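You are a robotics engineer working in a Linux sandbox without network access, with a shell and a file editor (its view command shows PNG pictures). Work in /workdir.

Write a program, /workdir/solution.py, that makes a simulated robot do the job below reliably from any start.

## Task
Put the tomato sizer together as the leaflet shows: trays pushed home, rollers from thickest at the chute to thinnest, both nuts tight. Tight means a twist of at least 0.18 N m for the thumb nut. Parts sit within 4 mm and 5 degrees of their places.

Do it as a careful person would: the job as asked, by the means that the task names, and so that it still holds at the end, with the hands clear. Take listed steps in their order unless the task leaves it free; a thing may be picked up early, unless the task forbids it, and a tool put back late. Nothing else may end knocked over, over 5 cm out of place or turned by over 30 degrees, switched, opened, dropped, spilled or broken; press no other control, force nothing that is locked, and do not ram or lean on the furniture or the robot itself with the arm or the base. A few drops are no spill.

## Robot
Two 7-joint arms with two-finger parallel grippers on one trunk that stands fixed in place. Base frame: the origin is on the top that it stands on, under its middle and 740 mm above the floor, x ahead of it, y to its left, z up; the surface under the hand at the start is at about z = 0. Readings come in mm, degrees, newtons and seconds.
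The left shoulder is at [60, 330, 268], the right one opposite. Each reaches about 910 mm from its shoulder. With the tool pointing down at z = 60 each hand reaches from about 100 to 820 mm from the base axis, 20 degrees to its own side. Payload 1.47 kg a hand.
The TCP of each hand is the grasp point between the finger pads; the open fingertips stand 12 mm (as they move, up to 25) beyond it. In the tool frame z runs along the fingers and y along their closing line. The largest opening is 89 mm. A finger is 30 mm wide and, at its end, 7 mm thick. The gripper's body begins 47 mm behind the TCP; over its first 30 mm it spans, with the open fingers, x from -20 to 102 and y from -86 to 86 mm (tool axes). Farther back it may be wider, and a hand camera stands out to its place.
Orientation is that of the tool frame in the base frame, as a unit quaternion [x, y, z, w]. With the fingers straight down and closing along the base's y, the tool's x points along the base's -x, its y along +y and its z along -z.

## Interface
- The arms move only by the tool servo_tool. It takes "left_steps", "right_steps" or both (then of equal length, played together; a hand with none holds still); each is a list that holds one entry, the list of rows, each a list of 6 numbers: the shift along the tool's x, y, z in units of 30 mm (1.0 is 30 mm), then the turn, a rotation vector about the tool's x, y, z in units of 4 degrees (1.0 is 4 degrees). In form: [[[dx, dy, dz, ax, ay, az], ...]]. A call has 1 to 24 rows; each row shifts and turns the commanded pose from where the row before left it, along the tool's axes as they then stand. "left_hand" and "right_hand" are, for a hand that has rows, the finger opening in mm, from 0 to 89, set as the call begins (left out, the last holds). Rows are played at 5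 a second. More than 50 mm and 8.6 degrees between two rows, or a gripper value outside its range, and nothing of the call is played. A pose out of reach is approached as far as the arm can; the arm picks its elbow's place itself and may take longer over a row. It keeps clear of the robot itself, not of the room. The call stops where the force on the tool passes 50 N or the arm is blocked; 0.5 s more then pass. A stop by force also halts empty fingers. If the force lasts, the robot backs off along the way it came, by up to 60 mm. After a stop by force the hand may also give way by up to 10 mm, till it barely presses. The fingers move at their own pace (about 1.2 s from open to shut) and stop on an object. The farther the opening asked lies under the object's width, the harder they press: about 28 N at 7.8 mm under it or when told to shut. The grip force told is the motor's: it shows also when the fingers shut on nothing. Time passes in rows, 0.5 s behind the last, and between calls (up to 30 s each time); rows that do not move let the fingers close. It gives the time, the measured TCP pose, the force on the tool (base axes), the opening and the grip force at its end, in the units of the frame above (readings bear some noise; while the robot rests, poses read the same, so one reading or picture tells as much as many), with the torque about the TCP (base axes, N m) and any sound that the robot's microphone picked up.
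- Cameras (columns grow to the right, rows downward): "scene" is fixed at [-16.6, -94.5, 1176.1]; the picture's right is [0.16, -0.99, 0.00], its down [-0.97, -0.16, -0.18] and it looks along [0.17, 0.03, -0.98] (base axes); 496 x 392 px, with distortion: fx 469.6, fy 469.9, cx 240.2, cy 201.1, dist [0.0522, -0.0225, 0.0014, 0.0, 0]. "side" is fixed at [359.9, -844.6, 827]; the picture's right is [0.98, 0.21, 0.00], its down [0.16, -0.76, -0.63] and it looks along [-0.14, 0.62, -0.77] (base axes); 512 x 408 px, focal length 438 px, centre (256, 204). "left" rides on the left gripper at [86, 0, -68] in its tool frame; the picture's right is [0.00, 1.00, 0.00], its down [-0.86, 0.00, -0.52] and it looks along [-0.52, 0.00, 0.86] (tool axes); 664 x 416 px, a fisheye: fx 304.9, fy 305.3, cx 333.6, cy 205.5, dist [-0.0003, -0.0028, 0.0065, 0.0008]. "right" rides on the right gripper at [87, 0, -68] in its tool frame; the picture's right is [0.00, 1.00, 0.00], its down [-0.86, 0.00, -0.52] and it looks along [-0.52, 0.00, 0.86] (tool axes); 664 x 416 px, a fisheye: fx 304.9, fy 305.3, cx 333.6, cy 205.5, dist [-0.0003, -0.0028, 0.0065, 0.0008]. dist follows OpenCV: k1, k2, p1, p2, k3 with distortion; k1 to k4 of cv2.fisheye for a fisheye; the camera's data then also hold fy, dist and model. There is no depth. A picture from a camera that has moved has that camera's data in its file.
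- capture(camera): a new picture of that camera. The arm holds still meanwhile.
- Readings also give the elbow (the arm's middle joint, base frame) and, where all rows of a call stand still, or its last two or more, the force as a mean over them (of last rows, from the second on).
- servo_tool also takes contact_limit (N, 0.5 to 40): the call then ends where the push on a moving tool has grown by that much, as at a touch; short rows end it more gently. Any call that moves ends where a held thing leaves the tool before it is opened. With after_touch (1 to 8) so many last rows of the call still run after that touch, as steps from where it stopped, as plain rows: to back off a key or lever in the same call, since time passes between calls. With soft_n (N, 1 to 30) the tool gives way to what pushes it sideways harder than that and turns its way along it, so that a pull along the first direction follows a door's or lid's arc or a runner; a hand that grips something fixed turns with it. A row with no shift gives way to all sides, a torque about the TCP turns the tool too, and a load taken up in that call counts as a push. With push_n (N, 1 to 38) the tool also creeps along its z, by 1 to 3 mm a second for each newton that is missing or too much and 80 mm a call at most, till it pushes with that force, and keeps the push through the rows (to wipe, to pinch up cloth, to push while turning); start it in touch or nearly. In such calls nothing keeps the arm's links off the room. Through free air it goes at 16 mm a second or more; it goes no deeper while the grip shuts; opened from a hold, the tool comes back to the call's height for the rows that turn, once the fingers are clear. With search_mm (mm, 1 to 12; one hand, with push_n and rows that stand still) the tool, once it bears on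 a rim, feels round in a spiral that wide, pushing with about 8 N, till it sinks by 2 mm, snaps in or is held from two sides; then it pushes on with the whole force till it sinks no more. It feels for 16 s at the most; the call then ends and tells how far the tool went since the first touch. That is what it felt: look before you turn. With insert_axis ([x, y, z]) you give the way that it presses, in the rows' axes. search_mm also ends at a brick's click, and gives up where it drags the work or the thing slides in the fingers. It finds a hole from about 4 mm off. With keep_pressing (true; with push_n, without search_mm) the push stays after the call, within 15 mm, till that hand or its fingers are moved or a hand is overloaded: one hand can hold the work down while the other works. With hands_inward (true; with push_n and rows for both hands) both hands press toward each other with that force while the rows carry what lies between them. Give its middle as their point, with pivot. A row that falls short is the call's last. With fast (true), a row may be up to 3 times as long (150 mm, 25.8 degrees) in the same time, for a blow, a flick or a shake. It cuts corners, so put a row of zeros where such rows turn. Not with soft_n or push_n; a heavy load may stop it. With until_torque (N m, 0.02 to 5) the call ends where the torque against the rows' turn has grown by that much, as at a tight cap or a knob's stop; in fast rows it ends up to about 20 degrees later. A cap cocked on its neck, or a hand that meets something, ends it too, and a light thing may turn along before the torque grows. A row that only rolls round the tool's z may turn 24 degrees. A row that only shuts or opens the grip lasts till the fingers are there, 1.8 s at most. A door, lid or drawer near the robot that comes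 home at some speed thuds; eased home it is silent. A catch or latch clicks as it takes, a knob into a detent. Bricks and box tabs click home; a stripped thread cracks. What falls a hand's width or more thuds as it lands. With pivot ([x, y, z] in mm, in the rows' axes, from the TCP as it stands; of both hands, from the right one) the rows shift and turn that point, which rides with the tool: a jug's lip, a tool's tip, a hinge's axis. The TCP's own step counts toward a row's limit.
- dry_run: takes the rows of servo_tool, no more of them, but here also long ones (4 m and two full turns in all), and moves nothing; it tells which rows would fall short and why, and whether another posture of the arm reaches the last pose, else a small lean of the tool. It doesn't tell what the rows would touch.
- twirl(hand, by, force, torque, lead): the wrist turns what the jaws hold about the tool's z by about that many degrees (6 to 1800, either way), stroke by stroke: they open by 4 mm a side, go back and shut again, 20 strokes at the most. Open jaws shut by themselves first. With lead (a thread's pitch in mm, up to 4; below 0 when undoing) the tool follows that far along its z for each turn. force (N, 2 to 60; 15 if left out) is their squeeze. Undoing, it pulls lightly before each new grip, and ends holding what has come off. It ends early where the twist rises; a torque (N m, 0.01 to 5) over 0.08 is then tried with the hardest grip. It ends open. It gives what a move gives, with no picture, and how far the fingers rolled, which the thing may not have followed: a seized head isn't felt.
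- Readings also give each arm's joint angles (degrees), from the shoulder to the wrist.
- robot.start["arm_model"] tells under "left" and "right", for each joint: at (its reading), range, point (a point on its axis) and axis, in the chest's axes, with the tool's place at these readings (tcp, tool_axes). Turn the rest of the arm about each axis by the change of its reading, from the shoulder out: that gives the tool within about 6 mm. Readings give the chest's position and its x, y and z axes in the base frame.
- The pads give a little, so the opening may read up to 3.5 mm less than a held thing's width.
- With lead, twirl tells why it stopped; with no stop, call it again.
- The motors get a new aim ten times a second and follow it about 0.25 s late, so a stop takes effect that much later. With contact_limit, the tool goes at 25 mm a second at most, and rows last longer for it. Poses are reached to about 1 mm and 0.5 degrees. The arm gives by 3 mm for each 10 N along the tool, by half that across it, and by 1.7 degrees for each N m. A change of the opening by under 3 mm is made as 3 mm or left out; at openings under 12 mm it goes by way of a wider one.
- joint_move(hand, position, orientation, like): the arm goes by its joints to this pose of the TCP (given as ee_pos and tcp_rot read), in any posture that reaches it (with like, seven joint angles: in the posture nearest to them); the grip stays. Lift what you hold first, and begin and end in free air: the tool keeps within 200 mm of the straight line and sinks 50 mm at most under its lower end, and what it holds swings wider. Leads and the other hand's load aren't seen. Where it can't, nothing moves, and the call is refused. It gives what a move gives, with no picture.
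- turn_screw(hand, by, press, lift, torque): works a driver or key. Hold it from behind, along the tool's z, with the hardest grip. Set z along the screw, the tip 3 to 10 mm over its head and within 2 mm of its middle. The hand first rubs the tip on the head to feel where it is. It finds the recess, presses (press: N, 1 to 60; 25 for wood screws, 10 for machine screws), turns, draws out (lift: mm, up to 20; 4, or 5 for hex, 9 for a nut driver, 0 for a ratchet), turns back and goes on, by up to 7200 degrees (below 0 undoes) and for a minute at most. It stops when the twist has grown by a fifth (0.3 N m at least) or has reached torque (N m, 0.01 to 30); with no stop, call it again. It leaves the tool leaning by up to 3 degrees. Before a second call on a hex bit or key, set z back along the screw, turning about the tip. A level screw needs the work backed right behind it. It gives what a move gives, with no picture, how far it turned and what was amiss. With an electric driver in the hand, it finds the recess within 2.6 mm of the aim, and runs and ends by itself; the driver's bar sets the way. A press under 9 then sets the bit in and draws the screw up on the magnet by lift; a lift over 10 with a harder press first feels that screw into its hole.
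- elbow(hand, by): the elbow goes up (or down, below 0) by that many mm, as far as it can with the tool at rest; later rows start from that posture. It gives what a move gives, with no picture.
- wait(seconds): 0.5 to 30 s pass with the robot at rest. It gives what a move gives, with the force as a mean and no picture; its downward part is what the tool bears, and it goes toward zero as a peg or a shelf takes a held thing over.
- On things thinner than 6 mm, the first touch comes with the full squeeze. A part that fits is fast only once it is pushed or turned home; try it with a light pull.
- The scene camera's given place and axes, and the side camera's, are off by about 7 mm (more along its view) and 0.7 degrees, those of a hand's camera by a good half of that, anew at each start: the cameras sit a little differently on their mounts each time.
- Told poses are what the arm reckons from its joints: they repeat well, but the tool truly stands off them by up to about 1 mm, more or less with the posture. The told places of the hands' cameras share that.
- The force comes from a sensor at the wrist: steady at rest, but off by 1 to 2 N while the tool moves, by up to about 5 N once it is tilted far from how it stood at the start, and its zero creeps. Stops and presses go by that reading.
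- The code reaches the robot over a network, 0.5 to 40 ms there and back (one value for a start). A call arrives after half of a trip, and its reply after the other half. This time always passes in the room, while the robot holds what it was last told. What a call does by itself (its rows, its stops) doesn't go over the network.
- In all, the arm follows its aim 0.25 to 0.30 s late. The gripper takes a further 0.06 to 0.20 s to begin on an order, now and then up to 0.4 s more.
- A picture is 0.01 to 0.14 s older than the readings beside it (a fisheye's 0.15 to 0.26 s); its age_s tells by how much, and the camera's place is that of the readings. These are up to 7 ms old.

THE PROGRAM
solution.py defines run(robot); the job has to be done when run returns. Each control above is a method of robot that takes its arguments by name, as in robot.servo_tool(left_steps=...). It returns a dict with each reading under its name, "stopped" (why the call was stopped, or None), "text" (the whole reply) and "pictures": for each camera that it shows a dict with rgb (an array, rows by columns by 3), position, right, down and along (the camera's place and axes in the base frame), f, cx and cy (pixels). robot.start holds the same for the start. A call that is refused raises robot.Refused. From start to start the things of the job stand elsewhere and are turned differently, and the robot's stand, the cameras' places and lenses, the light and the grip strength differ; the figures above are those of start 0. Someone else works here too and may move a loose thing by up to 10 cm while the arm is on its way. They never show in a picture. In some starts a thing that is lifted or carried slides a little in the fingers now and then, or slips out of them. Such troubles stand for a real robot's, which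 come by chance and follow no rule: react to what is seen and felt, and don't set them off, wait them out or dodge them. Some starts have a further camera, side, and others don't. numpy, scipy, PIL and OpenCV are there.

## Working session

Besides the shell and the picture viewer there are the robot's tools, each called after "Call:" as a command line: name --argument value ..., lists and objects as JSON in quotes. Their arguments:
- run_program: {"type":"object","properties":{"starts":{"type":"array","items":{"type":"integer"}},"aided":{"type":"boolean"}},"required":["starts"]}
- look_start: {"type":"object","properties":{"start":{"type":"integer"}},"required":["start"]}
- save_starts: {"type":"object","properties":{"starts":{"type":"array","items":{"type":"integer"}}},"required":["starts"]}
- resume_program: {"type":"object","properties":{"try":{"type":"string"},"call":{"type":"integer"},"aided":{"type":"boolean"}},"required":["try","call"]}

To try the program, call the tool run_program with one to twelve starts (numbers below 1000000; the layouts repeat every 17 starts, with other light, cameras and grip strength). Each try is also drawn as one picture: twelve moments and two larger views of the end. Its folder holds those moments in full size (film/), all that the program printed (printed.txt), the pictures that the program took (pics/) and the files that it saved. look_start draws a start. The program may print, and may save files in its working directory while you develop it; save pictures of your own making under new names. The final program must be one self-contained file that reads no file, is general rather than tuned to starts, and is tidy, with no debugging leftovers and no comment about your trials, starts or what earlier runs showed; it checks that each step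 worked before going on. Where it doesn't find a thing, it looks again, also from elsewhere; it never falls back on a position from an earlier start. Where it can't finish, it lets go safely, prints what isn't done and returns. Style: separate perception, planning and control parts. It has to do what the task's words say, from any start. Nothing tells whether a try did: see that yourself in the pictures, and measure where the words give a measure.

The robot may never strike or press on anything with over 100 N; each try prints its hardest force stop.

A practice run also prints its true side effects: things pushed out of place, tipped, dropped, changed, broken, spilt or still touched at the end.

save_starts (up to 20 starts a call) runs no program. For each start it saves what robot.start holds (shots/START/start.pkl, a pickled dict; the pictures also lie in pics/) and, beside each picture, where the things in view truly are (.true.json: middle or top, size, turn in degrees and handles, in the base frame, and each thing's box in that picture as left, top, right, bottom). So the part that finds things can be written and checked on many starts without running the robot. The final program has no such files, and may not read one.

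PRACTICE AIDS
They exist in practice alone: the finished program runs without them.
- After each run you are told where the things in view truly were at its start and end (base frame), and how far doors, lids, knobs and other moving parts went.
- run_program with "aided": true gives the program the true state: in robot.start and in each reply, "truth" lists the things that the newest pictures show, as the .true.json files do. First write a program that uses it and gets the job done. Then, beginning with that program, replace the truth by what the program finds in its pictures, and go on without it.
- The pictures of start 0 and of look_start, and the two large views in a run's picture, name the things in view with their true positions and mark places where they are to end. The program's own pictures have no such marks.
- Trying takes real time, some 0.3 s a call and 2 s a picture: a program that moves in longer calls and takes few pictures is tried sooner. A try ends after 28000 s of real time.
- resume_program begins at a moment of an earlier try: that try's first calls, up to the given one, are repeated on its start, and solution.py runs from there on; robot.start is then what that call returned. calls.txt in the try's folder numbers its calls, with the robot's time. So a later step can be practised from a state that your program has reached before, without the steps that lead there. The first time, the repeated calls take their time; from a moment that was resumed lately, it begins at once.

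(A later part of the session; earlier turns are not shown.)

```bash
cd /workdir && cat src/e_arm.py && sed -n 1,250p src/f_job.py
```

```text
# =============================================================================
# Control
# =============================================================================

ROW_UNITS = np.array([30.0, 30.0, 30.0, 4.0, 4.0, 4.0])
MOST_ROWS = 24


class Setback(Exception):
    """A step didn't go as planned; the job goes on from what is then seen."""


class Stuck(Exception):
    """The job can't be finished."""


class Arm:
    """One arm with its readings, its commanded pose, its camera and its own fix on the sizer."""

    def __init__(self, robot, side):
        self.robot, self.side = robot, side
        self.sign = 1 if side == "right" else -1
        self.shoulder = np.array(robot.start["arm_model"][side]["point"][0][:2])
        self.mount, self.sizer, self.parked = None, None, False
        self.missed, self.doubted, self.dropped, self.bumps = [], [], False, 0
        self.read(robot.start)
        self.aim = self.pose

    def read(self, reply):
        self.reply = reply
        self.pose = shift(*reply[f"{self.side}_ee_pos"])
        self.pose[:3, :3] = Rotation.from_quat(reply[f"{self.side}_tcp_rot"]).as_matrix()
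        self.force = np.array(reply[f"{self.side}_contact_force"])
        self.gap = reply[f"{self.side}_finger_gap"]
        self.roll = -180 - reply[f"{self.side}_joint angles"][6]

    def steps(self, poses):
        rows = [(six_of(inverse(a) @ b) / ROW_UNITS).tolist() for a, b in zip([self.aim] + poses, poses)]
        return {f"{self.side}_steps": [rows]}

    def reaches(self, *legs):
        """Whether the arm can follow these lists of poses, one after the other."""
        share = (MOST_ROWS - sum(min(len(leg), 4) for leg in legs)) // max(1, sum(len(leg) > 4 for leg in legs)) + 4
        poses = [leg[k] for leg in legs
                 for k in np.unique(np.linspace(len(leg) - 1, 0, share, endpoint=False).round().astype(int)
                                    if len(leg) > share else np.arange(len(leg)))]
        if any(self.shuns(leg[-1]) for leg in legs):
            return False
        try:
            short = re.search(r"fall short: row (\d+)", self.robot.dry_run(**self.steps(poses))["text"])
        except self.robot.Refused:
            return False
        if short:
            self.doubted.append(poses[int(short[1]) - 1])
        return not short

    def shuns(self, pose):
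        """Whether a pose is close to one that the arm didn't reach, or that a dry run put in doubt."""
        return any((np.abs(six_of(inverse(other) @ pose)) < [limit] * 3 + [6] * 3).all()
                   for others, limit in ((self.missed, 30), (self.doubted, 6)) for other in others)

    def play(self, poses, grip=None, **options):
        """Moves through the poses. Returns why the move was stopped, or None; a lost part is a setback."""
        self.parked, self.doubted = False, []
        if grip is not None:
            options[f"{self.side}_hand"] = float(grip)
        for first in range(0, len(poses), MOST_ROWS):
            part = poses[first:first + MOST_ROWS]
            self.read(self.robot.servo_tool(**self.steps(part), **options))
            lag = six_of(inverse(self.pose) @ part[-1])
            slack = np.array([0.6, 0.6, 0.6, 0.33, 0.33, 0.33])
            self.aim = self.pose @ step(np.clip(lag, -slack, slack))
            if self.reply["stopped"] or "push_n" in options:
                self.aim = self.pose
                if "left the tool" in (self.reply["stopped"] or ""):
                    self.dropped = True
                    raise Setback(f"the part slipped out of the {self.side} hand")
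                return self.reply["stopped"]
            if np.abs(lag).max() > 8:
                return "it fell short"
        return None

    def follow(self, poses, grip=None):
        """Moves through free air. Where that fails, the arm keeps away from the goal in future."""
        stopped = self.play(poses, grip)
        if stopped:
            self.missed.append(poses[-1])
            self.bumps += "short" not in stopped
            raise (Stuck if self.bumps > 2 else Setback)(f"the {self.side} arm didn't get through: {stopped}")

    def move(self, target, length=40.0, **options):
        return self.play(line(self.aim, target, length), **options)

    def rise(self, height, **options):
        return self.move(shift(z=height) @ self.aim, 20, **options)

    def grip(self, opening):
        self.play([self.aim], opening)

    def touch_down(self, target, beyond=4.0, force=3.0):
        """Lowers the tool till it bears. Returns how far above the target that was."""
        self.move(shift(z=-beyond) @ target, 2, contact_limit=force)
        return self.pose[2, 3] - target[2, 3]

    def feel(self, force):
        """Presses down and feels round for the place where the held part sinks in."""
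        down = self.aim[:3, :3].T @ [0, 0, -1]
        return self.play([self.aim] * 3, push_n=force, search_mm=4, insert_axis=down.tolist())

    def twirl(self, **options):
        self.read(self.robot.twirl(hand=self.side, **options))
        self.aim = self.pose
        return self.reply["stopped"]

    def look(self):
        self.read(self.robot.wait(seconds=0.5))
        picture = self.robot.capture(camera=self.side)["pictures"][self.side]
        if self.mount is None:
            self.mount = mount_by_fingers([View(picture, self.pose, self.gap, HAND_CAMERA)])
        return View(picture, self.pose, self.gap, self.mount)


class Job:
    """Finds the things, then fits one part after the other and checks each."""
    SURVEY = ((-170, -280), (90, -280), (90, 300), (-130, 300))
    SWEEP = ((-200, 0), (-60, -440), (170, -440), (0, -220), (0, 220), (200, 380), (-250, 180),
             (-250, -180), (-60, 430), (110, 0), (-250, -420), (-250, 400))
    ROUND_ABOUT = ((0, 30, -30), (-120, -90, -150), (120, 90, 150))
    NUT_TORQUE = 0.3
    MOST_MOVES = 45

    def __init__(self, robot):
        self.robot = robot
        self.arms = [Arm(robot, side) for side in ("right", "left")]
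        self.scene = Scene([arm.shoulder for arm in self.arms])
        self.planner = Planner(self.scene)
        self.held = None

    @property
    def fitters(self):
        """The arms that have their own fix on the sizer."""
        return [arm for arm in self.arms if arm.sizer is not None]

    def waiting(self, seats=SEATS):
        return [seat for seat in seats if seat not in self.scene.fitted]

    # ---- moving about

    def way_to(self, arm, target, grasp=None):
        return self.planner.route(arm, arm.aim, target, grasp, arm.roll)

    def park(self, arm):
        if not arm.parked:
            spot = from_polar(arm, [330, -75 * arm.sign, 320, -180, 0, 0])
            above = shift(z=max(0.0, 320 - arm.aim[2, 3])) @ arm.aim
            arm.follow(self.way_to(arm, spot) or line(arm.aim, above, 40) + line(above, spot, 40), OPEN)
            arm.parked = True

    def ready(self, arm, target, *legs):
        """The route to target, if the arm can follow it and then the further legs; else None."""
        for other in self.arms:
            if other is not arm:
                self.park(other)
        route = self.way_to(arm, target)
        return route if route and arm.reaches(route, *legs) else None

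    def view(self, arms, target, reach, pitches=(-25, -10, 10), **options):
        """A picture of a point by one of the hands; None if none of them gets there."""
        for arm, tool in itertools.islice(self.planner.viewpoints(arms, target, reach, pitches, **options), 8):
            route = self.ready(arm, tool)
            if route:
                arm.follow(route, OPEN)
                return arm.look()
        return None

    def views_round(self, arms, target, reach, sides, pitches=(0, -12, 10, -25)):
        views = [self.view(arms, target, reach, pitches, yaws=yaws) for yaws in sides]
        return [view for view in views if view]

    # ---- finding things

    def fixed_views(self):
        for arm in self.arms:
            self.park(arm)
        return [View(self.robot.capture(camera=name)["pictures"][name])
                for name in self.robot.start["pictures"] if name not in ("left", "right")]

    def sizer_views(self):
        """Pictures that may show the sizer: those of the fixed cameras, then more and more from the hands."""
        yield from self.fixed_views()
        for arm, azimuth in itertools.product(self.arms, (20, -20, 55)):
            tool = from_polar(arm, [300, arm.sign * azimuth, 320, -30 if azimuth > 0 else -330, 0, 0])
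            route = self.ready(arm, tool)
            if route:
                arm.follow(route, OPEN)
                yield arm.look()

    def locate_sizer(self):
        for view in self.sizer_views():
            score, pose = find_sizer(view)
            if score > 0.5:
                self.scene.sizer = pose
                return
        raise Stuck("the sizer is nowhere to be seen")

    def locate_leaflet(self):
        for yaws in ((0,), (-25, 25), (-45, 45)):
            view = self.view(self.arms, apply(self.scene.sizer, [190, 0, 130]), 330, (20, 5), yaws=yaws)
            self.scene.leaflet = view and find_leaflet(view, self.scene.sizer)
            if self.scene.leaflet is not None:
                return

    def calibrate(self, arm):
        """Takes the arm's own fix on the sizer, and with it the mount of its camera."""
        views = self.views_round([arm], apply(self.scene.sizer, [0, 0, WALL_TOP]), 220,
                                 ((0, 30, -30), (-90, -60, -120), (90, 60, 120)), (-25, -10, 10))
        if not views:
            return
        mount = mount_by_fingers(views)
        views = [View(view.picture, view.tool, view.gap, mount) for view in views]
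        _, rough = max(map(find_sizer, views), key=lambda found: found[0])
        for notches in (0, 1, -1):
            mount, sizer, support = calibrate(views, rough @ shift(y=notches * (NOTCHES[0] - NOTCHES[1])))
            dbg('calibrate', arm.side, len(views), six_of(sizer), round(support, 2))  # DEV
            if support > 0.72:
                arm.mount, arm.sizer, self.scene.sizer = mount, sizer, sizer
                return

    def inspect(self, target, reach):
        view = self.view(self.fitters, target, reach) or self.view(self.arms, target, reach)
        if view:
            self.scene.notice(view)

    def examine(self, kind, target):
        """Looks at a place from three sides for a part that may lie any way."""
        views = self.views_round(self.fitters, target + [0, 0, 25], 190 + 0.5 * kind.size[0], self.ROUND_ABOUT)
        note('examine', kind=kind.name, target=target, scene=self.scene, views=len(views), mounts={a.side: a.mount for a in self.arms})  # DEV
        thing = len(views) > 1 and locate(views, kind, target, self.scene.cover(kind.colour))
        if thing and self.scene.within(thing.middle):
            self.scene.add(thing)
        for view in views:
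            self.scene.notice(view)

    def survey(self):
        self.locate_sizer()
        self.locate_leaflet()
        for arm in sorted(self.arms, key=lambda arm: arm.parked):
            self.calibrate(arm)
        if not self.fitters:
            raise Setback("no hand gets a clear view of the sizer")
        for x, y in self.SURVEY:
            self.inspect(apply(self.scene.sizer, [x, y, 0]), 400)
        dbg('known', len(self.scene.loose), self.scene.leaflet is not None, self.scene.rack_filled)  # DEV

    def follow_leads(self, kind, visited, most):
        """Looks closely at the likeliest places where a missing part's colour was seen."""
        scene = self.scene
        for _ in range(most):
            lead = next((lead for lead in scene.leads(kind)
                         if all(np.linalg.norm(lead - other) > 70 for other in visited)), None)
            if lead is None or not scene.missing(kind):
                return
            dbg('lead', kind.name, lead)  # DEV
            visited.append(lead)
            if kind.colour not in scene.upset:
                self.inspect(lead, 300)
            if scene.missing(kind):
                self.examine(kind, lead)

    def search(self, kind):
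        """Looks about for the missing parts of a kind: by the hints, with the fixed cameras, then all over the table."""
        scene, visited = self.scene, []
        self.follow_leads(kind, visited, 2)
        for place in (None, *self.SWEEP):
            if not scene.missing(kind):
                return
            scene.hints.clear()
            if place is None:
                for view in self.fixed_views():
                    scene.notice(view)
                if kind.colour in scene.upset:
                    scene.hint(kind, scene.sizer[:3, 3])
            else:
                self.inspect(apply(scene.sizer, [*place, 0]), 380)
            self.follow_leads(kind, visited, 3 if place is None else 1)

    def seen_in_seat(self, views, arm, seat, within):
        """Whether the views show a part in its seat, within that many mm."""
        scene, home = self.scene, Thing(seat.kind, arm.sizer @ seat.home)
        thing = refit(views, home, 4, scene.cover(seat.kind.colour, scene.fitted.get(seat)), (3, 3, 2, 1, 1, 2))
        error = six_of(inverse(home.pose) @ thing.pose)
        dbg('  confirm' if len(views) == 1 else '  review', seat.name, error, round(thing.support, 2), round(thing.shown, 2))  # DEV
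        return thing.support > 0.45 and np.linalg.norm(error[:3]) < within and np.abs(error[3:]).max() < 3

    def review(self):
        """Looks at the sizer from three sides and sets right which seats count as filled."""
        scene = self.scene
        arm = min(self.fitters, key=lambda arm: np.linalg.norm(arm.shoulder - scene.sizer[:2, 3]))
        views = self.views_round([arm], apply(arm.sizer, [-20, 0, 50]), 280, ((0, 20, -20), (-60, -80, -40), (60, 80, 40)))
        note('review', side=arm.side, mount=arm.mount, sizer=arm.sizer, scene=scene, views=len(views))  # DEV
        for seats in STEPS if len(views) > 1 else ():
            for seat in seats:
                if not self.seen_in_seat(views, arm, seat, 4):
                    if scene.fitted.pop(seat, None):
                        print(f"The {seat.name} is out of its place.")
                        self.lose(seat.kind, apply(arm.sizer, seat.home[:3, 3]))
                elif seat not in scene.fitted and seat.kind is not NUT and scene.missing(seat.kind):
                    scene.fitted[seat] = Thing(seat.kind, arm.sizer @ seat.home)
            if self.waiting(seats):
                return

    def lose(self, kind, point):
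        """Notes that a part lies near a point in a way that isn't known."""
        self.scene.upset.add(kind.colour)
        self.scene.hint(kind, point)

    # ---- taking and carrying

    def choose(self, plans):
        """Goes to look at the thing of the first plan that its arm can carry out, and gives that plan."""
        for plan in itertools.islice(plans, 60):
            arm, grasp, tools = plan.arm, plan.grasp, plan.tools()
            above = shift(z=HOVER) @ grasp.tool
            if any(map(arm.shuns, [grasp.tool, above] + tools)):
                continue
            carry = self.planner.route(arm, above, tools[0], grasp)
            route = carry and self.ready(arm, above, [grasp.tool, above], carry, tools[1:])
            dbg('  try', arm.side, plan.seat.name if plan.seat else 'aside ' + grasp.thing.kind.name, polar(arm, grasp.tool).round(), polar(arm, tools[0]).round(), grasp.opening, bool(carry), bool(route))  # DEV
            if route:
                arm.follow(route, OPEN)
                return plan
        return None

    def aim_at(self, plan):
        """Looks once more from just above the thing and moves the grasp to where it is."""
        arm, grasp, scene = plan.arm, plan.grasp, self.scene
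        view, old = arm.look(), grasp.thing
        thing = refit([view], old, 7, scene.cover(old.kind.colour, old))
        dbg('  refit', old.kind.name, six_of(inverse(old.pose) @ thing.pose), round(thing.support, 2), round(thing.shown, 2))  # DEV
        if thing.support < 0.6 and (old.laid_out or scene.gone(view, old)):
            raise Setback(f"the {old.kind.name} isn't where it was")
        if thing.support >= 0.6:
            old.pose = thing.pose
        old.quality = np.inf
        scene.notice(view)
        if self.planner.room_to_pick(arm, grasp) < 0.3:
            raise Setback(f"there is no room to take the {thing.kind.name}")

    def pick(self, plan):
        arm, grasp, thing = plan.arm, plan.grasp, plan.grasp.thing
        try:
            self.aim_at(plan)
            arm.follow(line(arm.aim, shift(z=HOVER - 12) @ grasp.tool, 3), grasp.opening)
            if arm.move(grasp.tool, 5, contact_limit=6):
                if thing.laid_out or arm.pose[2, 3] - grasp.tool[2, 3] > 5:
                    raise Setback(f"the fingers met something above the {thing.kind.name}")
                arm.rise(1.0)
                grasp.hand = inverse(thing.pose) @ arm.aim
            arm.grip(0)
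            if abs(arm.gap - grasp.width) > 3:
                raise Setback(f"the fingers didn't close on the {thing.kind.name}")
            if plan.seat and thing.kind.family != "roller":
                self.check_hold(plan, lifted=False)
        except Setback:
            self.lose(thing.kind, thing.middle)
            raise
        finally:
            self.scene.forget(thing)
        self.held, arm.dropped = plan, False
        arm.follow(line(arm.aim, shift(z=HOVER) @ arm.aim, 15))
```

```bash
cd /workdir && sed -n 250,500p src/f_job.py; cat dev/hook.py dev/ed.py dev/h.py
```

```text
        arm.follow(line(arm.aim, shift(z=HOVER) @ arm.aim, 15))

    def check_hold(self, plan, lifted=True):
        """Measures how the part now sits between the fingers."""
        arm, grasp = plan.arm, plan.grasp
        kind, view = grasp.thing.kind, arm.look()
        guess = arm.pose @ inverse(grasp.hand)
        if not lifted:
            guess[2, 3] = grasp.thing.pose[2, 3]
        thing = find_in_hand(view, Thing(kind, guess), Cover(self.scene.fixtures()[:2], []), lifted)
        dbg('  hold', six_of(shift(z=-17) @ inverse(arm.pose) @ thing.pose @ grasp.hand @ shift(z=17)), round(thing.support, 2), round(thing.marked, 2))  # DEV
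        note('hold', kind=kind.name, side=arm.side, mount=arm.mount, hand=grasp.hand, fitted=thing.pose)  # DEV
        if abs(arm.gap - grasp.width) > 3 or thing.merit < 0.5 or kind is BAR and thing.marked < 0.35:
            raise Setback(f"the {kind.name} isn't seen as expected between the fingers")
        grasp.hand = inverse(thing.pose) @ arm.pose

    def carry(self, plan):
        route = self.way_to(plan.arm, plan.tools()[0], plan.grasp)
        if not route:
            raise Setback(f"there is no clear way for the {plan.grasp.thing.kind.name}")
        inject(self, plan, route)  # DEV
        plan.arm.follow(route)

    def release(self, plan):
        """Lets go and draws the fingers up along their pads."""
        arm, self.held = plan.arm, None
        arm.grip(plan.grasp.width + RELEASE)
        clear = shift(*35 * level_axes([0, 0, 0], arm.aim[:3, 1])[:3, 2]) @ arm.aim
        arm.follow(line(arm.aim, clear, 12) + line(clear, shift(z=HOVER - 35) @ clear, 18))

    def put_down(self, plan):
        """Carries the held part to a free spot and leaves it there."""
        self.carry(plan)
        thing = Thing(plan.grasp.thing.kind, plan.way[-1])
        plan.arm.touch_down(plan.tools()[-1], beyond=4.0 * (thing.lowest < 0.1))
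        self.release(plan)
        if thing.kind.colour in self.scene.upset:
            self.lose(thing.kind, thing.middle)
        else:
            self.scene.add(thing)

    def put_away_held(self):
        """Puts the part in the hand on a free spot."""
        arm, grasp = self.held.arm, self.held.grasp
        arm.rise(40)
        grasp.thing.pose = arm.pose @ inverse(grasp.hand)
        for plan in itertools.islice(self.planner.aside(self.fitters, [grasp], holder=arm), 16):
            route = self.way_to(arm, plan.tools()[0], grasp)
            if route and arm.reaches(route, plan.tools()[1:]):
                return self.put_down(plan)
        raise Stuck(f"there is no free spot for the {grasp.thing.kind.name}")

    # ---- fitting

    def insert_tray(self, plan):
        """Sets a tray on the plate and slides it part of the way into its bay."""
        arm, (_, low, *inward) = plan.arm, plan.tools()
        height = arm.touch_down(low)
        dbg('  tray height', round(height, 1))  # DEV
        if abs(height) > 3.9:
            raise Setback("the tray didn't come down on the plate")
        for aside, lift in ((0, 0), (1.5, 0), (-1.5, 0), (0, 1.2), (0, -1.2)):
            offset = shift(*arm.sizer[:3, :3] @ [0, aside, height + lift])
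            arm.move(offset @ low, 4)
            if not any(arm.move(offset @ tool, 4, contact_limit=9) for tool in inward):
                return
            dbg('  tray blocked', six_of(inverse(inward[-1]) @ arm.pose), arm.force)  # DEV
            arm.move(offset @ low, 4)
        raise Setback("the tray doesn't go into its bay")

    def push_home(self, seat, ahead):
        """Pushes a tray that stands that far out till it meets the back wall. Gives the arm that did it."""
        for arm, (above, start, near, home) in self.planner.pushes(self.fitters, seat, ahead):
            route = self.ready(arm, above, [start, near, home])
            if route:
                arm.follow(route, 26)
                if arm.move(start, 5, contact_limit=6):
                    raise Setback(f"the fingers met something in front of the {seat.name}")
                inward = arm.sizer[:3, 0]
                arm.move(near, 4, contact_limit=15)
                for force in (12, 25):
                    arm.move(shift(*5 * inward) @ home, 2, contact_limit=force)
                    short = (home - arm.pose)[:3, 3] @ inward
                    dbg('  push', round(short, 1), arm.force, arm.reply['stopped'])  # DEV
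                    if short < 1.5:
                        break
                back = shift(*-15 * inward) @ arm.aim
                arm.follow(line(arm.aim, back, 8) + line(back, shift(z=HOVER) @ back, 20))
                if short > 2.5:
                    raise Setback(f"the {seat.name} doesn't go home")
                return arm
        raise Setback(f"no hand can push the {seat.name} home")

    def lay_in(self, plan):
        """Lowers a roller into its notches or a bar over its stud and pins."""
        arm, home = plan.arm, plan.tools()[-1]
        height = arm.touch_down(home, force=4)
        dbg('  lay', round(height, 1), arm.force)  # DEV
        if height > 2.5:
            arm.feel(8)
            dbg('  feel', six_of(shift(*-home[:3, 3]) @ arm.pose)[:3], arm.reply['stopped'])  # DEV
        if arm.pose[2, 3] - home[2, 3] > 2.5:
            raise Setback(f"the {plan.seat.name} doesn't go down")

    def start_thread(self, plan):
        """Turns a nut onto its stud till a light pull shows that it has caught."""
        arm, home = plan.arm, plan.tools()[1]
        height = arm.touch_down(home)
        dbg('  nut touch', round(height, 1), arm.force, (arm.pose - home)[:2, 3])  # DEV
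        for _ in range(2):
            arm.play([arm.aim @ turn(z=20 * k) for k in range(8)], push_n=5)
            bearing_at = arm.pose[2, 3]  # DEV
            caught = arm.move(shift(z=6) @ arm.aim, 1, contact_limit=4)
            dbg('  nut start', round(bearing_at - home[2, 3], 1), round(arm.pose[2, 3] - home[2, 3], 1), arm.force, caught)  # DEV
            if caught:
                arm.play([arm.aim] * 2, push_n=3)
                return
            arm.play([arm.aim @ turn(z=-20 * k) for k in range(8)])
            arm.touch_down(home)
            arm.feel(8)
            dbg('  feel', six_of(shift(*-home[:3, 3]) @ arm.pose)[:3], arm.reply['stopped'])  # DEV
        raise Setback(f"the {plan.seat.name} doesn't catch its thread")

    def screw_on(self, plan):
        """Runs a nut down till it is tight on the bar. One that jams higher up is taken off again."""
        arm, home = plan.arm, plan.tools()[1]
        self.start_thread(plan)
        for _ in range(8):
            stopped = arm.twirl(by=1440, lead=1.0, torque=self.NUT_TORQUE)
            dbg('  twirl', (arm.pose - home)[:3, 3], stopped)  # DEV
            if "torque asked" in (stopped or ""):
                if arm.pose[2, 3] - home[2, 3] < 3:
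                    return
                break
        for _ in range(4):
            if arm.twirl(by=-1440, lead=-1.0, torque=3 * self.NUT_TORQUE) and abs(arm.gap - plan.grasp.width) < 3:
                break
        raise Setback(f"the {plan.seat.name} didn't turn tight")

    def fit_part(self, plan):
        arm, seat, kind = plan.arm, plan.seat, plan.seat.kind
        self.carry(plan)
        self.check_hold(plan)
        if not fit_for_seating(kind, plan.grasp.hand) or self.planner.room_to_place(plan) < -1:
            raise Setback(f"the {kind.name} has slid in the fingers")
        arm.follow(line(arm.aim, plan.tools()[0], 5))
        {"tray": self.insert_tray, "nut": self.screw_on}.get(kind.family, self.lay_in)(plan)
        try:
            self.release(plan)
            if kind.family == "tray":
                arm = self.push_home(seat, TRAY_LEFT)
            arm.grip(OPEN)
            if not self.seen_in_seat([arm.look()], arm, seat, 8):
                raise Setback(f"the {seat.name} isn't seen in its place")
        except Setback:
            self.lose(kind, apply(arm.sizer, seat.home[:3, 3]))
            raise
        self.scene.fitted[seat] = Thing(kind, arm.sizer @ seat.home)

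    # ---- the whole job

    def transfers(self, seats):
        """What to do next, in groups by preference: fit a part, clear the way for it, or lay it better."""
        planner, wanted = self.planner, [thing for thing in self.scene.loose if any(thing.kind is seat.kind for seat in seats)]
        fallen = [thing for thing in self.scene.loose if not thing.laid_out and thing.lowest > 1]
        for thing in fallen:
            yield planner.aside(self.fitters, list(grasps(thing)))
        yield planner.to_seats(self.fitters, seats)
        in_the_way = [thing for thing in self.scene.loose if clearance(thing.points, planner.approaches()) < 0]
        for thing in dict.fromkeys(in_the_way + wanted):
            yield planner.aside(self.fitters, list(grasps(thing)))

    def advance(self):
        """Makes the next move of the first step that isn't finished."""
        seats = next(filter(None, map(self.waiting, STEPS)))
        for seat in seats:
            if self.scene.missing(seat.kind):
                self.search(seat.kind)
        seats = seats if seats[0].kind.family == "tray" else seats[:1]
        if not any(self.scene.known(seat.kind) for seat in seats):
            raise Stuck(f"the {seats[0].kind.name} is nowhere to be seen")
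        plan = next(filter(None, map(self.choose, self.transfers(seats))), None)
        if not plan:
            raise Stuck(f"no hand can take the {seats[0].kind.name}")
        dbg('PLAN', plan.seat.name if plan.seat else 'aside', plan.arm.side, plan.arm.reply['time'])  # DEV
        self.pick(plan)
        if plan.seat:
            self.fit_part(plan)
        else:
            self.put_down(plan)

    def recover(self):
        """Frees the hands after a setback and sees what has become of the part."""
        plan = self.held
        if plan and abs(plan.arm.gap - plan.grasp.width) < 3 and not plan.arm.dropped:
            self.put_away_held()
        elif plan:
            self.held = None
            self.lose(plan.grasp.thing.kind, apply(plan.arm.pose @ inverse(plan.grasp.hand), plan.grasp.thing.kind.middle))
            dbg('  LOST at', apply(inverse(self.scene.sizer), plan.arm.pose[:3, 3]), 'from', apply(inverse(self.scene.sizer), plan.grasp.thing.pose[:3, 3]))  # DEV
        for arm in self.arms:
            if not arm.parked:
                arm.grip(min(OPEN, arm.gap + RELEASE))
                arm.rise(max(0.0, 170 - arm.pose[2, 3]))
                arm.grip(OPEN)
        if plan and plan.arm.dropped: where(self, plan.grasp.thing.kind)  # DEV
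        if self.fitters and self.scene.hints and distance(self.scene.hints[0][1], self.scene.sizer) < 170:
            self.review()

    def assemble(self):
        surveyed = troubled = False
        for _ in range(self.MOST_MOVES):
            try:
                if troubled:
                    self.recover()
                    troubled = False
                if not surveyed:
                    self.survey()
                    surveyed = True
                if self.waiting():
                    self.advance()
                if not self.waiting():
                    self.review()
                    if not self.waiting():
                        return
            except Setback as setback:
                print(f"Trying again: {setback}.")
                troubled = True
        raise Stuck("it takes too many tries")

    def withdraw(self):
        """Sets down what is still held, straight below, and parks both arms."""
        if self.held:
            arm = self.held.arm
            arm.touch_down(shift(z=-arm.pose[2, 3]) @ arm.pose)
            self.release(self.held)
        for arm in self.arms:
            self.park(arm)

    def run(self):
        for task in (self.assemble, self.withdraw):
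            try:
                task()
            except (Stuck, Setback) as trouble:
                print(f"Giving up: {trouble}.")
        missing = ", ".join(seat.name for seat in self.waiting())
        print(f"Not done: {missing}." if missing else "The sizer is put together.")


def run(robot):
    Job(robot).run()


# ---- development logging (not part of the final file)
import pickle as _pickle, time as _time, traceback as _tb, sys as _sys
np.set_printoptions(precision=1, suppress=True, linewidth=220)
_run = run
_print = print


def dbg(*a):
    with open("dbg.txt", "a") as f:
        _print(*[str(x).replace("the force on the tool changed by as much as was asked; the commanded pose now lies on the row's line, as far along as the tool got", "touch") for x in a], f"#{len(_LOG._log)}", file=f)


def print(*a):
    dbg(*a)
    _print(*[str(x)[:150] for x in a])


def note(tag, **kw):
    if "scene" in kw:
        s = kw["scene"]
        kw["scene"] = dict(sizer=s.sizer, leaflet=s.leaflet, rack=s.rack, loose=[(t.kind.name, t.pose.copy()) for t in s.loose], fitted=[(k.name, t.pose) for k, t in s.fitted.items()])
    _LOG._log.append(("note", tag, kw))


class _Log:
    def __init__(self, robot):
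        self._robot, self.start, self.Refused, self._log = robot, robot.start, robot.Refused, []
        self._log.append(("start", {}, self._small(robot.start)))

    def _small(self, reply):
        reply = dict(reply)
        if reply.get("pictures"):
            reply["pictures"] = {k: {**p, "rgb": cv2.imencode(".png", p["rgb"])[1]} for k, p in reply["pictures"].items()}
        return reply

    def __getattr__(self, name):
        def call(**kw):
            try:
                reply = getattr(self._robot, name)(**kw)
            except self.Refused as e:
                self._log.append((name, kw, {"refused": str(e)}))
                print("   REFUSED", name, e)
                raise
            self._log.append((name, kw, self._small(reply)))
            return reply
        return call


def run(robot):
    log = _Log(robot)
    globals()["_LOG"] = log
    try:
        _run(log)
    except Exception:
        _tb.print_exc(file=_sys.stdout)
    finally:
        _pickle.dump(log._log, open("log.pkl", "wb"))


def where(job, kind):
    job.fixed_views()
    seen = {}
    for n, kw, r in _LOG._log[-4:]:
        for t in (r.get("truth") or []) if n == "capture" else []:
            if t["name"].split()[-1] == kind.family and (kind.family != "roller" or t["name"] == kind.name):
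                seen[tuple(np.round(t["centre"], -1))] = t
    dbg("  TRUTH", kind.name, [(np.round(apply(inverse(job.scene.sizer), t["centre"])).astype(int).tolist(), round(t["tilt"])) for t in seen.values()])


import json as _json, os as _os
_INJECT = _json.load(open("/workdir/dev/inject.json")) if _os.path.exists("/workdir/dev/inject.json") else {}
_rng = None


def inject(job, plan, route):
    """Practice only: lets the part fall somewhere on its way."""
    global _rng
    if _rng is None:
        _rng = np.random.default_rng(int(abs(job.robot.start["left_ee_pos"][0]) * 10) + _INJECT.get("seed", 0))
    family = plan.grasp.thing.kind.family
    left = _INJECT.get("count", {})
    if plan.seat and left.get(family, 0) > 0 and _rng.random() < _INJECT.get("p", 1):
        left[family] -= 1
        k = max(1, int(len(route) * _rng.uniform(*_INJECT["span"])))
        plan.arm.follow(route[:k])
        plan.arm.follow([plan.arm.aim @ turn(*_rng.normal(0, 2.5, 3).clip(-4, 4) * (j + 1)) for j in range(3)])
        plan.arm.grip(OPEN)
        plan.arm.dropped = True
        raise Setback("dropped on purpose")
def sub(f,a,b,n=1):
    s=open(f).read();assert a in s,(f,a);open(f,'w').write(s.replace(a,b) if n==0 else s.replace(a,b,n))
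def between(f,a,b,new):
    s=open(f).read();i=s.index(a);j=s.index(b,i) if b else len(s);open(f,'w').write(s[:i]+new+s[j:])
A0,B,C,P,A,J=['/workdir/src/'+n+'.py' for n in ('a_base','b_models','c_see','d_plan','e_arm','f_job')]
from t import *
KINDS={k.name:k for k in TRAYS+ROLLERS+[BAR,NUT]}
def load(run):
    r=glob.glob(f'/workdir/runs/{run}');return pickle.load(open(r[0]+'/log.pkl','rb'))
def shots(run):
    L=load(run);last=L[0][2];mounts={}
    for n,kw,r in L:
        if n=='note' and 'mount' in r: mounts[r['side']]=r['mount']
    for i,(n,kw,r) in enumerate(L):
        if n=='capture':
            c=kw['camera']
            def make(c=c,r=r,last=last,i=i):
                p=full(r['pictures'][c]);v=View(p,toolof(last,c),last[c+'_finger_gap'],mounts.get(c,HAND_CAMERA)) if c in('left','right') else View(p)
                v.side=c;v.truth=r.get('truth');v.n=i;return v
            nxt=L[i+1] if i+1<len(L) else (None,None,None)
            yield i,c,last,make,(nxt[1],nxt[2]) if nxt[0]=='note' else (None,None),r.get('truth')
        elif n!='note' and 'left_ee_pos' in r: last=r
def pic(run,n):
    c=[s for s in shots(run) if s[0]<=n];return c[-1][3]()
def calls(run,a,b):
    L=load(run)
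    for i in range(a,min(b,len(L))):
        n,kw,r=L[i]
        if n in('note','capture'): print(i,n,kw);continue
        h='left' if any(k.startswith('left') for k in kw) or kw.get('hand')=='left' else 'right'
        o={k:v for k,v in kw.items() if 'steps' not in k};ex=[l[:260] for l in r.get('text','').split('\n') if not l.startswith(('time','left_','right_','chest','left joints','right joints'))]
        print(i,n,len(kw.get(h+'_steps',[[]])[0]),o,*([r['time'],r[h+'_ee_pos'],r[h+'_contact_force'],r[h+'_finger_gap'],np.round(r[h+'_joint angles']).astype(int)] if 'time' in r and n!='dry_run' else []),ex)
if __name__=='__main__':
    if sys.argv[1]=='calls': calls(sys.argv[2],int(sys.argv[3]),int(sys.argv[4]))
    if sys.argv[1]=='pics':
        ims=[]
        for a in sys.argv[2:]:
            if '_' in a: run=a;continue
            v=pic(run,int(a));im=np.ascontiguousarray(bgr(v)[::-1,::-1] if v.tool is not None else bgr(v));cv2.putText(im,f'{run} {v.n}',(5,400),0,.6,(0,255,255),2);ims.append(im)
        mont(ims,3 if len(ims)>4 else 2,'v/m1.png',.8 if len(ims)>4 else 1)
    if sys.argv[1]=='crops':
        ims=[];w=int(sys.argv[2])
        for a in sys.argv[3:]:
            if '_' in a: run=a;continue
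            v=pic(run,int(a));im=bgr(v);c=v.project(apply(v.tool,[0,0,17 if v.gap<60 else 85])[None])[0].astype(int)
            im=cv2.copyMakeBorder(im,w,w,w,w,0)[c[1]:c[1]+2*w,c[0]:c[0]+2*w][::-1,::-1];im=cv2.resize(im,(300,300),interpolation=cv2.INTER_CUBIC);cv2.putText(im,f'{run[4:]} {v.n}',(5,290),0,.5,(0,255,255),1);ims.append(im)
        mont(ims,6,'v/m1.png')
```

```bash
cd /workdir && sed -n 1,330p src/c_see.py
```

```text
# =============================================================================
# Perception
# =============================================================================

class View:
    """One picture and its camera. A hand camera rides at mount on the tool."""

    def __init__(self, picture, tool=None, gap=None, mount=None):
        self.picture, self.tool, self.gap, self.mount = picture, tool, gap, mount
        if tool is None:
            self.pose = shift(*picture["position"])
            axes = np.array([picture["right"], picture["down"], picture["along"]], float).T
            self.pose[:3, :3] = Rotation.from_matrix(axes).as_matrix()
        else:
            self.pose = tool @ mount
        self.focal = np.array([picture["f"], picture.get("fy", picture["f"])])
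        self.centre = np.array([picture["cx"], picture["cy"]])
        rgb = picture["rgb"].astype(np.float32)
        plain = rgb[(rgb.min(axis=2) > 30) & (rgb.max(axis=2) < 240)]
        self.rgb = cv2.GaussianBlur(rgb / np.median(plain / plain.mean(axis=1)[:, None], axis=0), (0, 0), 0.7)
        self.grey = self.rgb.mean(axis=2)
        self.level = float(np.median(plain))
        self.hsv = cv2.cvtColor(self.rgb, cv2.COLOR_RGB2HSV)
        self._cache = {}

    def pixels(self, points):
        """Projects points that are given in the camera's axes."""
        k = self.picture.get("dist")
        if self.picture.get("model") == "fisheye":
            radius = np.maximum(np.linalg.norm(points[..., :2], axis=-1), 1e-9)
            t = np.minimum(np.arctan2(radius, points[..., 2]), 1.5)
            bent = t * (1 + k[0] * t ** 2 + k[1] * t ** 4 + k[2] * t ** 6 + k[3] * t ** 8)
            return self.centre + self.focal * points[..., :2] * (bent / radius)[..., None]
        flat = points[..., :2] / np.maximum(points[..., 2:], 1e-3)
        if k is not None:
            r2 = np.minimum((flat ** 2).sum(axis=-1, keepdims=True), 1.0)
            flat = flat * (1 + k[0] * r2 + k[1] * r2 ** 2)
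        return self.centre + self.focal * flat

    def project(self, points):
        return self.pixels(apply(inverse(self.pose), points))

    def rays(self, pixels):
        """Lines of sight in base axes, leaving the small lens distortion aside."""
        flat = (pixels - self.centre) / self.focal
        if self.picture.get("model") == "fisheye":
            angle = np.linalg.norm(flat, axis=-1, keepdims=True)
            return np.c_[unit(flat) * np.sin(angle), np.cos(angle)] @ self.pose[:3, :3].T
        return unit(np.c_[flat, np.ones(len(flat))]) @ self.pose[:3, :3].T

    def scale(self, point):
        """Pixels per mm at a point."""
        return self.focal[0] / np.linalg.norm(point - self.pose[:3, 3])

    @staticmethod
    def sample(image, pixels):
        """Image values at a two-dimensional array of pixel positions; zero outside."""
        return cv2.remap(image, pixels.astype(np.float32), None, cv2.INTER_LINEAR)

    def plan(self, image, grid):
        """The image as it falls on the points of a level grid."""
        return self.sample(image, self.project(grid))

    def usable(self, fingers=False):
        """1 where the picture shows the room: inside the lens's circle and not on the gripper."""
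        if ("usable", fingers) not in self._cache:
            mask = np.zeros(self.grey.shape, np.float32)
            mask[3:-3, 3:-3] = 1
            if self.tool is not None:
                rows, columns = np.indices(mask.shape)
                mask[np.hypot(columns - self.centre[0], rows - self.centre[1]) > 1.08 * self.focal[0]] = 0
                if not fingers:
                    for bounds in gripper_boxes(self.gap)[:-4]:
                        corners = self.project(apply(self.tool, box_points(bounds, 25)))
                        hull = cv2.convexHull(np.round(corners).astype(np.int32))
                        cv2.fillConvexPoly(mask, hull, 0)
                    mask = cv2.erode(mask, np.ones((5, 5)))
            self._cache["usable", fingers] = mask
        return self._cache["usable", fingers]

    def mask(self, colour):
        """1 where the picture has that colour."""
        if colour not in self._cache:
            hue, saturation, value = cv2.split(self.hsv)
            if colour == "black":
                around = cv2.blur(cv2.morphologyEx(self.grey, cv2.MORPH_CLOSE, np.ones((101, 101))), (31, 31))
                found = (value < 0.55 * np.minimum(around, 1.15 * self.level)) & (saturation < 0.4)
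            else:
                middle, spread = HUES[colour]
                found = (np.abs(wrap(hue - middle)) < spread) & (saturation > 0.36) & (value * saturation > 9)
            self._cache[colour] = found.astype(np.float32)
        return self._cache[colour]

    def channel(self, colour):
        """An image that steps up from the background onto a thing of that colour."""
        if colour is None:
            return self.grey
        if colour == "black":
            return -self.hsv[..., 2]
        pure = cv2.cvtColor(np.float32([[[HUES[colour][0], 1, 1]]]), cv2.COLOR_HSV2RGB)[0, 0]
        return self.rgb @ unit(pure - pure.mean())


@dataclass
class Term:
    """A model seen in a view. place maps the unknowns to its pose in the camera's axes."""
    view: View
    model: object
    place: object
    colour: str = None
    fingers: bool = False

    def match(self, unknowns, reach):
        """Looks across each model edge for the nearest clear edge in the picture."""
        view, pose = self.view, self.place(unknowns)
        points, along, inward = self.model.edges(inverse(pose)[:3, 3])
        spot = view.pixels(apply(pose, points))
        tangent = unit(view.pixels(apply(pose, points + 0.2 * along)) - spot)
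        normal = tangent[:, ::-1] * [1, -1]
        normal *= np.sign(((view.pixels(apply(pose, points + 0.2 * inward)) - spot) * normal).sum(axis=1))[:, None]
        self.expected, self.shown = 0, 0.0
        self.points, self.spot, self.normal, self.weight = points[:0], spot[:0], normal[:0], np.zeros(0)
        if not len(points):
            return
        seen = view.sample(view.usable(self.fingers), spot[:, None])[:, 0] > 0.99
        self.expected, self.shown = int(seen.sum()), float(seen.mean())
        if not seen.any():
            return
        points, spot, tangent, normal = points[seen], spot[seen], tangent[seen], normal[seen]
        offsets = np.arange(-reach - 1.5, reach + 1.6, 0.5)
        across = spot[:, None] + offsets[:, None] * normal[:, None]
        image = view.channel(self.colour)
        profile = sum(view.sample(image, across + k * tangent[:, None]) for k in (-1, 0, 1)) / 3
        slope = (profile[:, 4:] - profile[:, :-4]) / 2
        offsets, across = offsets[2:-2], across[:, 2:-2]
        score = slope * np.exp(-offsets ** 2 / (6 * reach ** 2))
        score[:, 1:-1] *= (slope[:, 1:-1] >= slope[:, 2:]) & (slope[:, 1:-1] >= slope[:, :-2])
        if self.colour in HUES:
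            mask = view.mask(self.colour)
            score *= view.sample(mask, across + 2.5 * normal[:, None]) > 0.5
            score *= view.sample(mask, across - 3.0 * normal[:, None]) < 0.5
        if not self.fingers:
            score *= view.sample(view.usable(), across) > 0.99
        best, rows = score[:, 1:-1].argmax(axis=1) + 1, np.arange(len(points))
        before, peak, after = (slope[rows, best + k] for k in (-1, 0, 1))
        offset = offsets[best] + 0.25 * np.clip((after - before) / np.maximum(2 * peak - before - after, 1e-6), -1, 1)
        found = score[rows, best] > 1.5
        self.points, self.normal = points[found], normal[found]
        self.spot = (spot + offset[:, None] * normal)[found]
        self.weight = np.minimum(peak[found] / 7, 1.0)

    def errors(self, unknowns):
        spot = self.view.pixels(apply(self.place(unknowns), self.points))
        return ((spot - self.spot) * self.normal).sum(axis=1)

    def support(self, unknowns, tolerance=1.3):
        """The share of the visible edges that the picture confirms."""
        return float((np.abs(self.errors(unknowns)) < tolerance).sum() / max(self.expected, 8))


def fit(terms, spread, reaches):
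    """Robust least squares on edge distances; spread is each unknown's prior deviation."""
    spread = np.array(spread, float)
    unknowns, free = np.zeros(len(spread)), np.flatnonzero(spread)
    prior = np.diag(spread[free] ** -2)
    nudges = 1e-3 * np.eye(len(spread))[free]

    def errors(values):
        return np.concatenate([term.errors(values) for term in terms])

    for reach in reaches:
        for term in terms:
            term.match(unknowns, reach)
        trust = np.concatenate([term.weight for term in terms]) ** 2
        now = errors(unknowns)
        slopes = np.array([errors(unknowns + nudge) - now for nudge in nudges]).T / 1e-3
        for _ in range(3):
            weighted = slopes.T * trust / (1 + (3 * now / reach) ** 2)
            change = np.linalg.solve(weighted @ slopes + prior, weighted @ now + prior @ unknowns[free])
            unknowns[free] -= change
            now = now - slopes @ change
    return unknowns


def level_grid(x, y, z, cell):
    """Points of a level grid; rows run along x, columns along y."""
    xs, ys = np.meshgrid(np.arange(*x, cell), np.arange(*y, cell), indexing="ij")
    return np.dstack([xs, ys, np.full(xs.shape, float(z))])


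def gradient(image):
    image = cv2.GaussianBlur(image, (0, 0), 0.7)
    return np.dstack([cv2.Sobel(image, -1, 1, 0), cv2.Sobel(image, -1, 0, 1)]) / 8


def find_sizer(view):
    """The rough pose of the sizer, told by its notched wall tops, and a score from 0 to 1."""
    grid = level_grid((50, 750), (-850, 850), WALL_TOP + 2, 2.0)
    slopes = gradient(np.log(view.plan(view.rgb.min(axis=2), grid) + 10))
    slopes /= np.linalg.norm(slopes, axis=2, keepdims=True) + 0.02
    patch = level_grid((-100, 101), (-150, 151), 0, 2.0)
    best = 0.0, None
    for yaw in range(-30, 31, 2):
        x, y, _ = np.moveaxis(apply(turn(z=-yaw), patch), 2, 0)
        inside = np.minimum(np.minimum(abs(x) - WALL_INNER, WALL_OUTER - abs(x)), WALL_HALF - abs(y))
        inside = np.minimum(inside, np.abs(y[..., None] - NOTCHES).min(axis=2) - NOTCH_HALF)
        template = gradient(np.clip(inside / 2 + 0.5, 0, 1).astype(np.float32))
        template /= np.linalg.norm(template, axis=2).sum()
        _, score, _, (column, row) = cv2.minMaxLoc(cv2.matchTemplate(slopes, template, cv2.TM_CCORR))
        if score > best[0]:
            best = score, shift(*(grid[row, column] - patch[0, 0])[:2]) @ turn(z=yaw)
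    return best


def scan(views, model, poses, offsets, width, fingers=False):
    """Tries a wireframe at each pose and offset. Gives the pose with the clearest edges."""
    best = -np.inf, None
    for pose in poses:
        points = apply(pose, model.points) + offsets[:, None]
        across = width * model.brighter @ pose[:3, :3].T
        score = 0
        for view, camera in views:
            bright, dark = (view.pixels(apply(inverse(camera), points + s * across)) for s in (1, -1))
            rise = np.log((view.sample(view.grey, bright) + 8) / (view.sample(view.grey, dark) + 8))
            seen = view.sample(view.usable(fingers), bright) * view.sample(view.usable(fingers), dark)
            score = score + (np.tanh(rise / (0.8 if fingers else 0.1)) * seen).mean(axis=1)
        if score.max() > best[0]:
            best = score.max(), shift(*offsets[score.argmax()]) @ pose
    return best[1]


def mount_by_fingers(views):
    """Where a hand's camera sits on the tool, told by the outline of the open fingers."""
    model = finger_wireframe(views[0].gap)
    offsets = np.array(list(itertools.product(np.arange(-12, 12.1, 1.5), np.arange(-9, 9.1, 1.0),
                                              np.arange(-15, 15.1, 1.5))))
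    tool = scan([(view, HAND_CAMERA) for view in views], model, [np.eye(4)], offsets, 1.2, fingers=True)
    mount = inverse(tool) @ HAND_CAMERA
    terms = [Term(view, model, lambda x: inverse(mount @ step(x)), fingers=True) for view in views]
    return mount @ step(fit(terms, [3, 3, 3, 0.3, 0.3, 0.3], (4, 3, 2)))


def calibrate(views, sizer, covers=()):
    """Fits the camera's mount and the sizer's pose to some views of one hand. Gives both and the support."""
    mount, frame, fingers = views[0].mount, sizer_wireframe(covers), finger_wireframe(views[0].gap)

    def frame_in(view, k):
        def place(x):
            slack = x[12 + 6 * k:18 + 6 * k]
            camera = shift(*slack[:3]) @ view.tool @ mount @ step(x[6:12]) @ turn(*slack[3:])
            return inverse(camera) @ sizer @ step(x[:6])
        return place

    terms = [Term(view, frame, frame_in(view, k)) for k, view in enumerate(views)]
    own = [Term(view, fingers, lambda x: inverse(mount @ step(x[6:12])), fingers=True) for view in views]
    spread = [12, 12, 1, 0, 0, 2] + [2, 2, 2, 0.5, 0.5, 0.5] + [0.3, 0.3, 0.3, 0.07, 0.07, 0.07] * len(views)
    x = fit(terms + own, spread, (9, 6, 4, 3, 2, 2))
    return mount @ step(x[6:12]), sizer @ step(x[:6]), np.mean([term.support(x) for term in terms])


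def find_leaflet(view, sizer):
    """The pose of the leaflet's sheet behind the sizer, or None."""
    offsets = level_grid((70, 260), (-140, 141), 0, 4.0).reshape(-1, 3) @ sizer[:3, :3].T
    poses = [sizer @ turn(z=yaw) @ SHEET for yaw in range(-20, 21, 2)]
    foot = scan([(view, view.pose)], leaflet_wireframe(25), poses, offsets, 4.0) @ inverse(SHEET)
    term = Term(view, leaflet_wireframe(8), lambda x: inverse(view.pose) @ foot @ step(x) @ SHEET)
    x = fit([term], [5, 5, 0, 0, 0, 2], (5, 3, 2))
    return foot @ step(x) @ SHEET if term.support(x, 2.0) > 0.45 else None


@dataclass(eq=False)
class Thing:
    """A part at a pose, with the shares of its outline and of its marks that pictures confirmed."""
    kind: Kind
    pose: np.ndarray
    support: float = 1.0
    marked: float = 0.5
    shown: float = 1.0
    quality: float = 0.0

    @property
    def middle(self):
        return apply(self.pose, self.kind.middle)

    @property
    def points(self):
        return apply(self.pose, self.kind.points)

    @property
    def solid(self):
        return self.pose, self.kind.boxes

    @property
    def lowest(self):
        return self.points[:, 2].min()

    @property
    def merit(self):
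        return self.support + 0.4 * self.marked

    @property
    def laid_out(self):
        """Whether it lies so that it can go straight to its seat."""
        return slant(self.pose) < 20 if self.kind.family == "roller" else slant(self.pose) < 4 and self.lowest < 1

    def overlaps(self, other):
        return (np.abs(apply(inverse(self.pose), other.middle) - self.kind.middle) < self.kind.size / 2).all()


def hidden(eye, points, solids):
    """Which points lie behind one of the solids, which are pairs of a pose and boxes."""
    result = np.zeros(len(points), bool)
    for pose, boxes in solids:
        local = inverse(pose)
        enter, leave = crossing(apply(local, eye), apply(local, points), boxes)
        result |= ((enter < leave) & (enter < 1) & (leave > 0)).any(axis=1)
    return result


@dataclass
class Cover:
    """What keeps a part from being seen: solids that may stand before it, and those of its own colour."""
    solids: list
    alike: list

    def hides(self, eye, points):
        return hidden(eye, points, self.solids)
```

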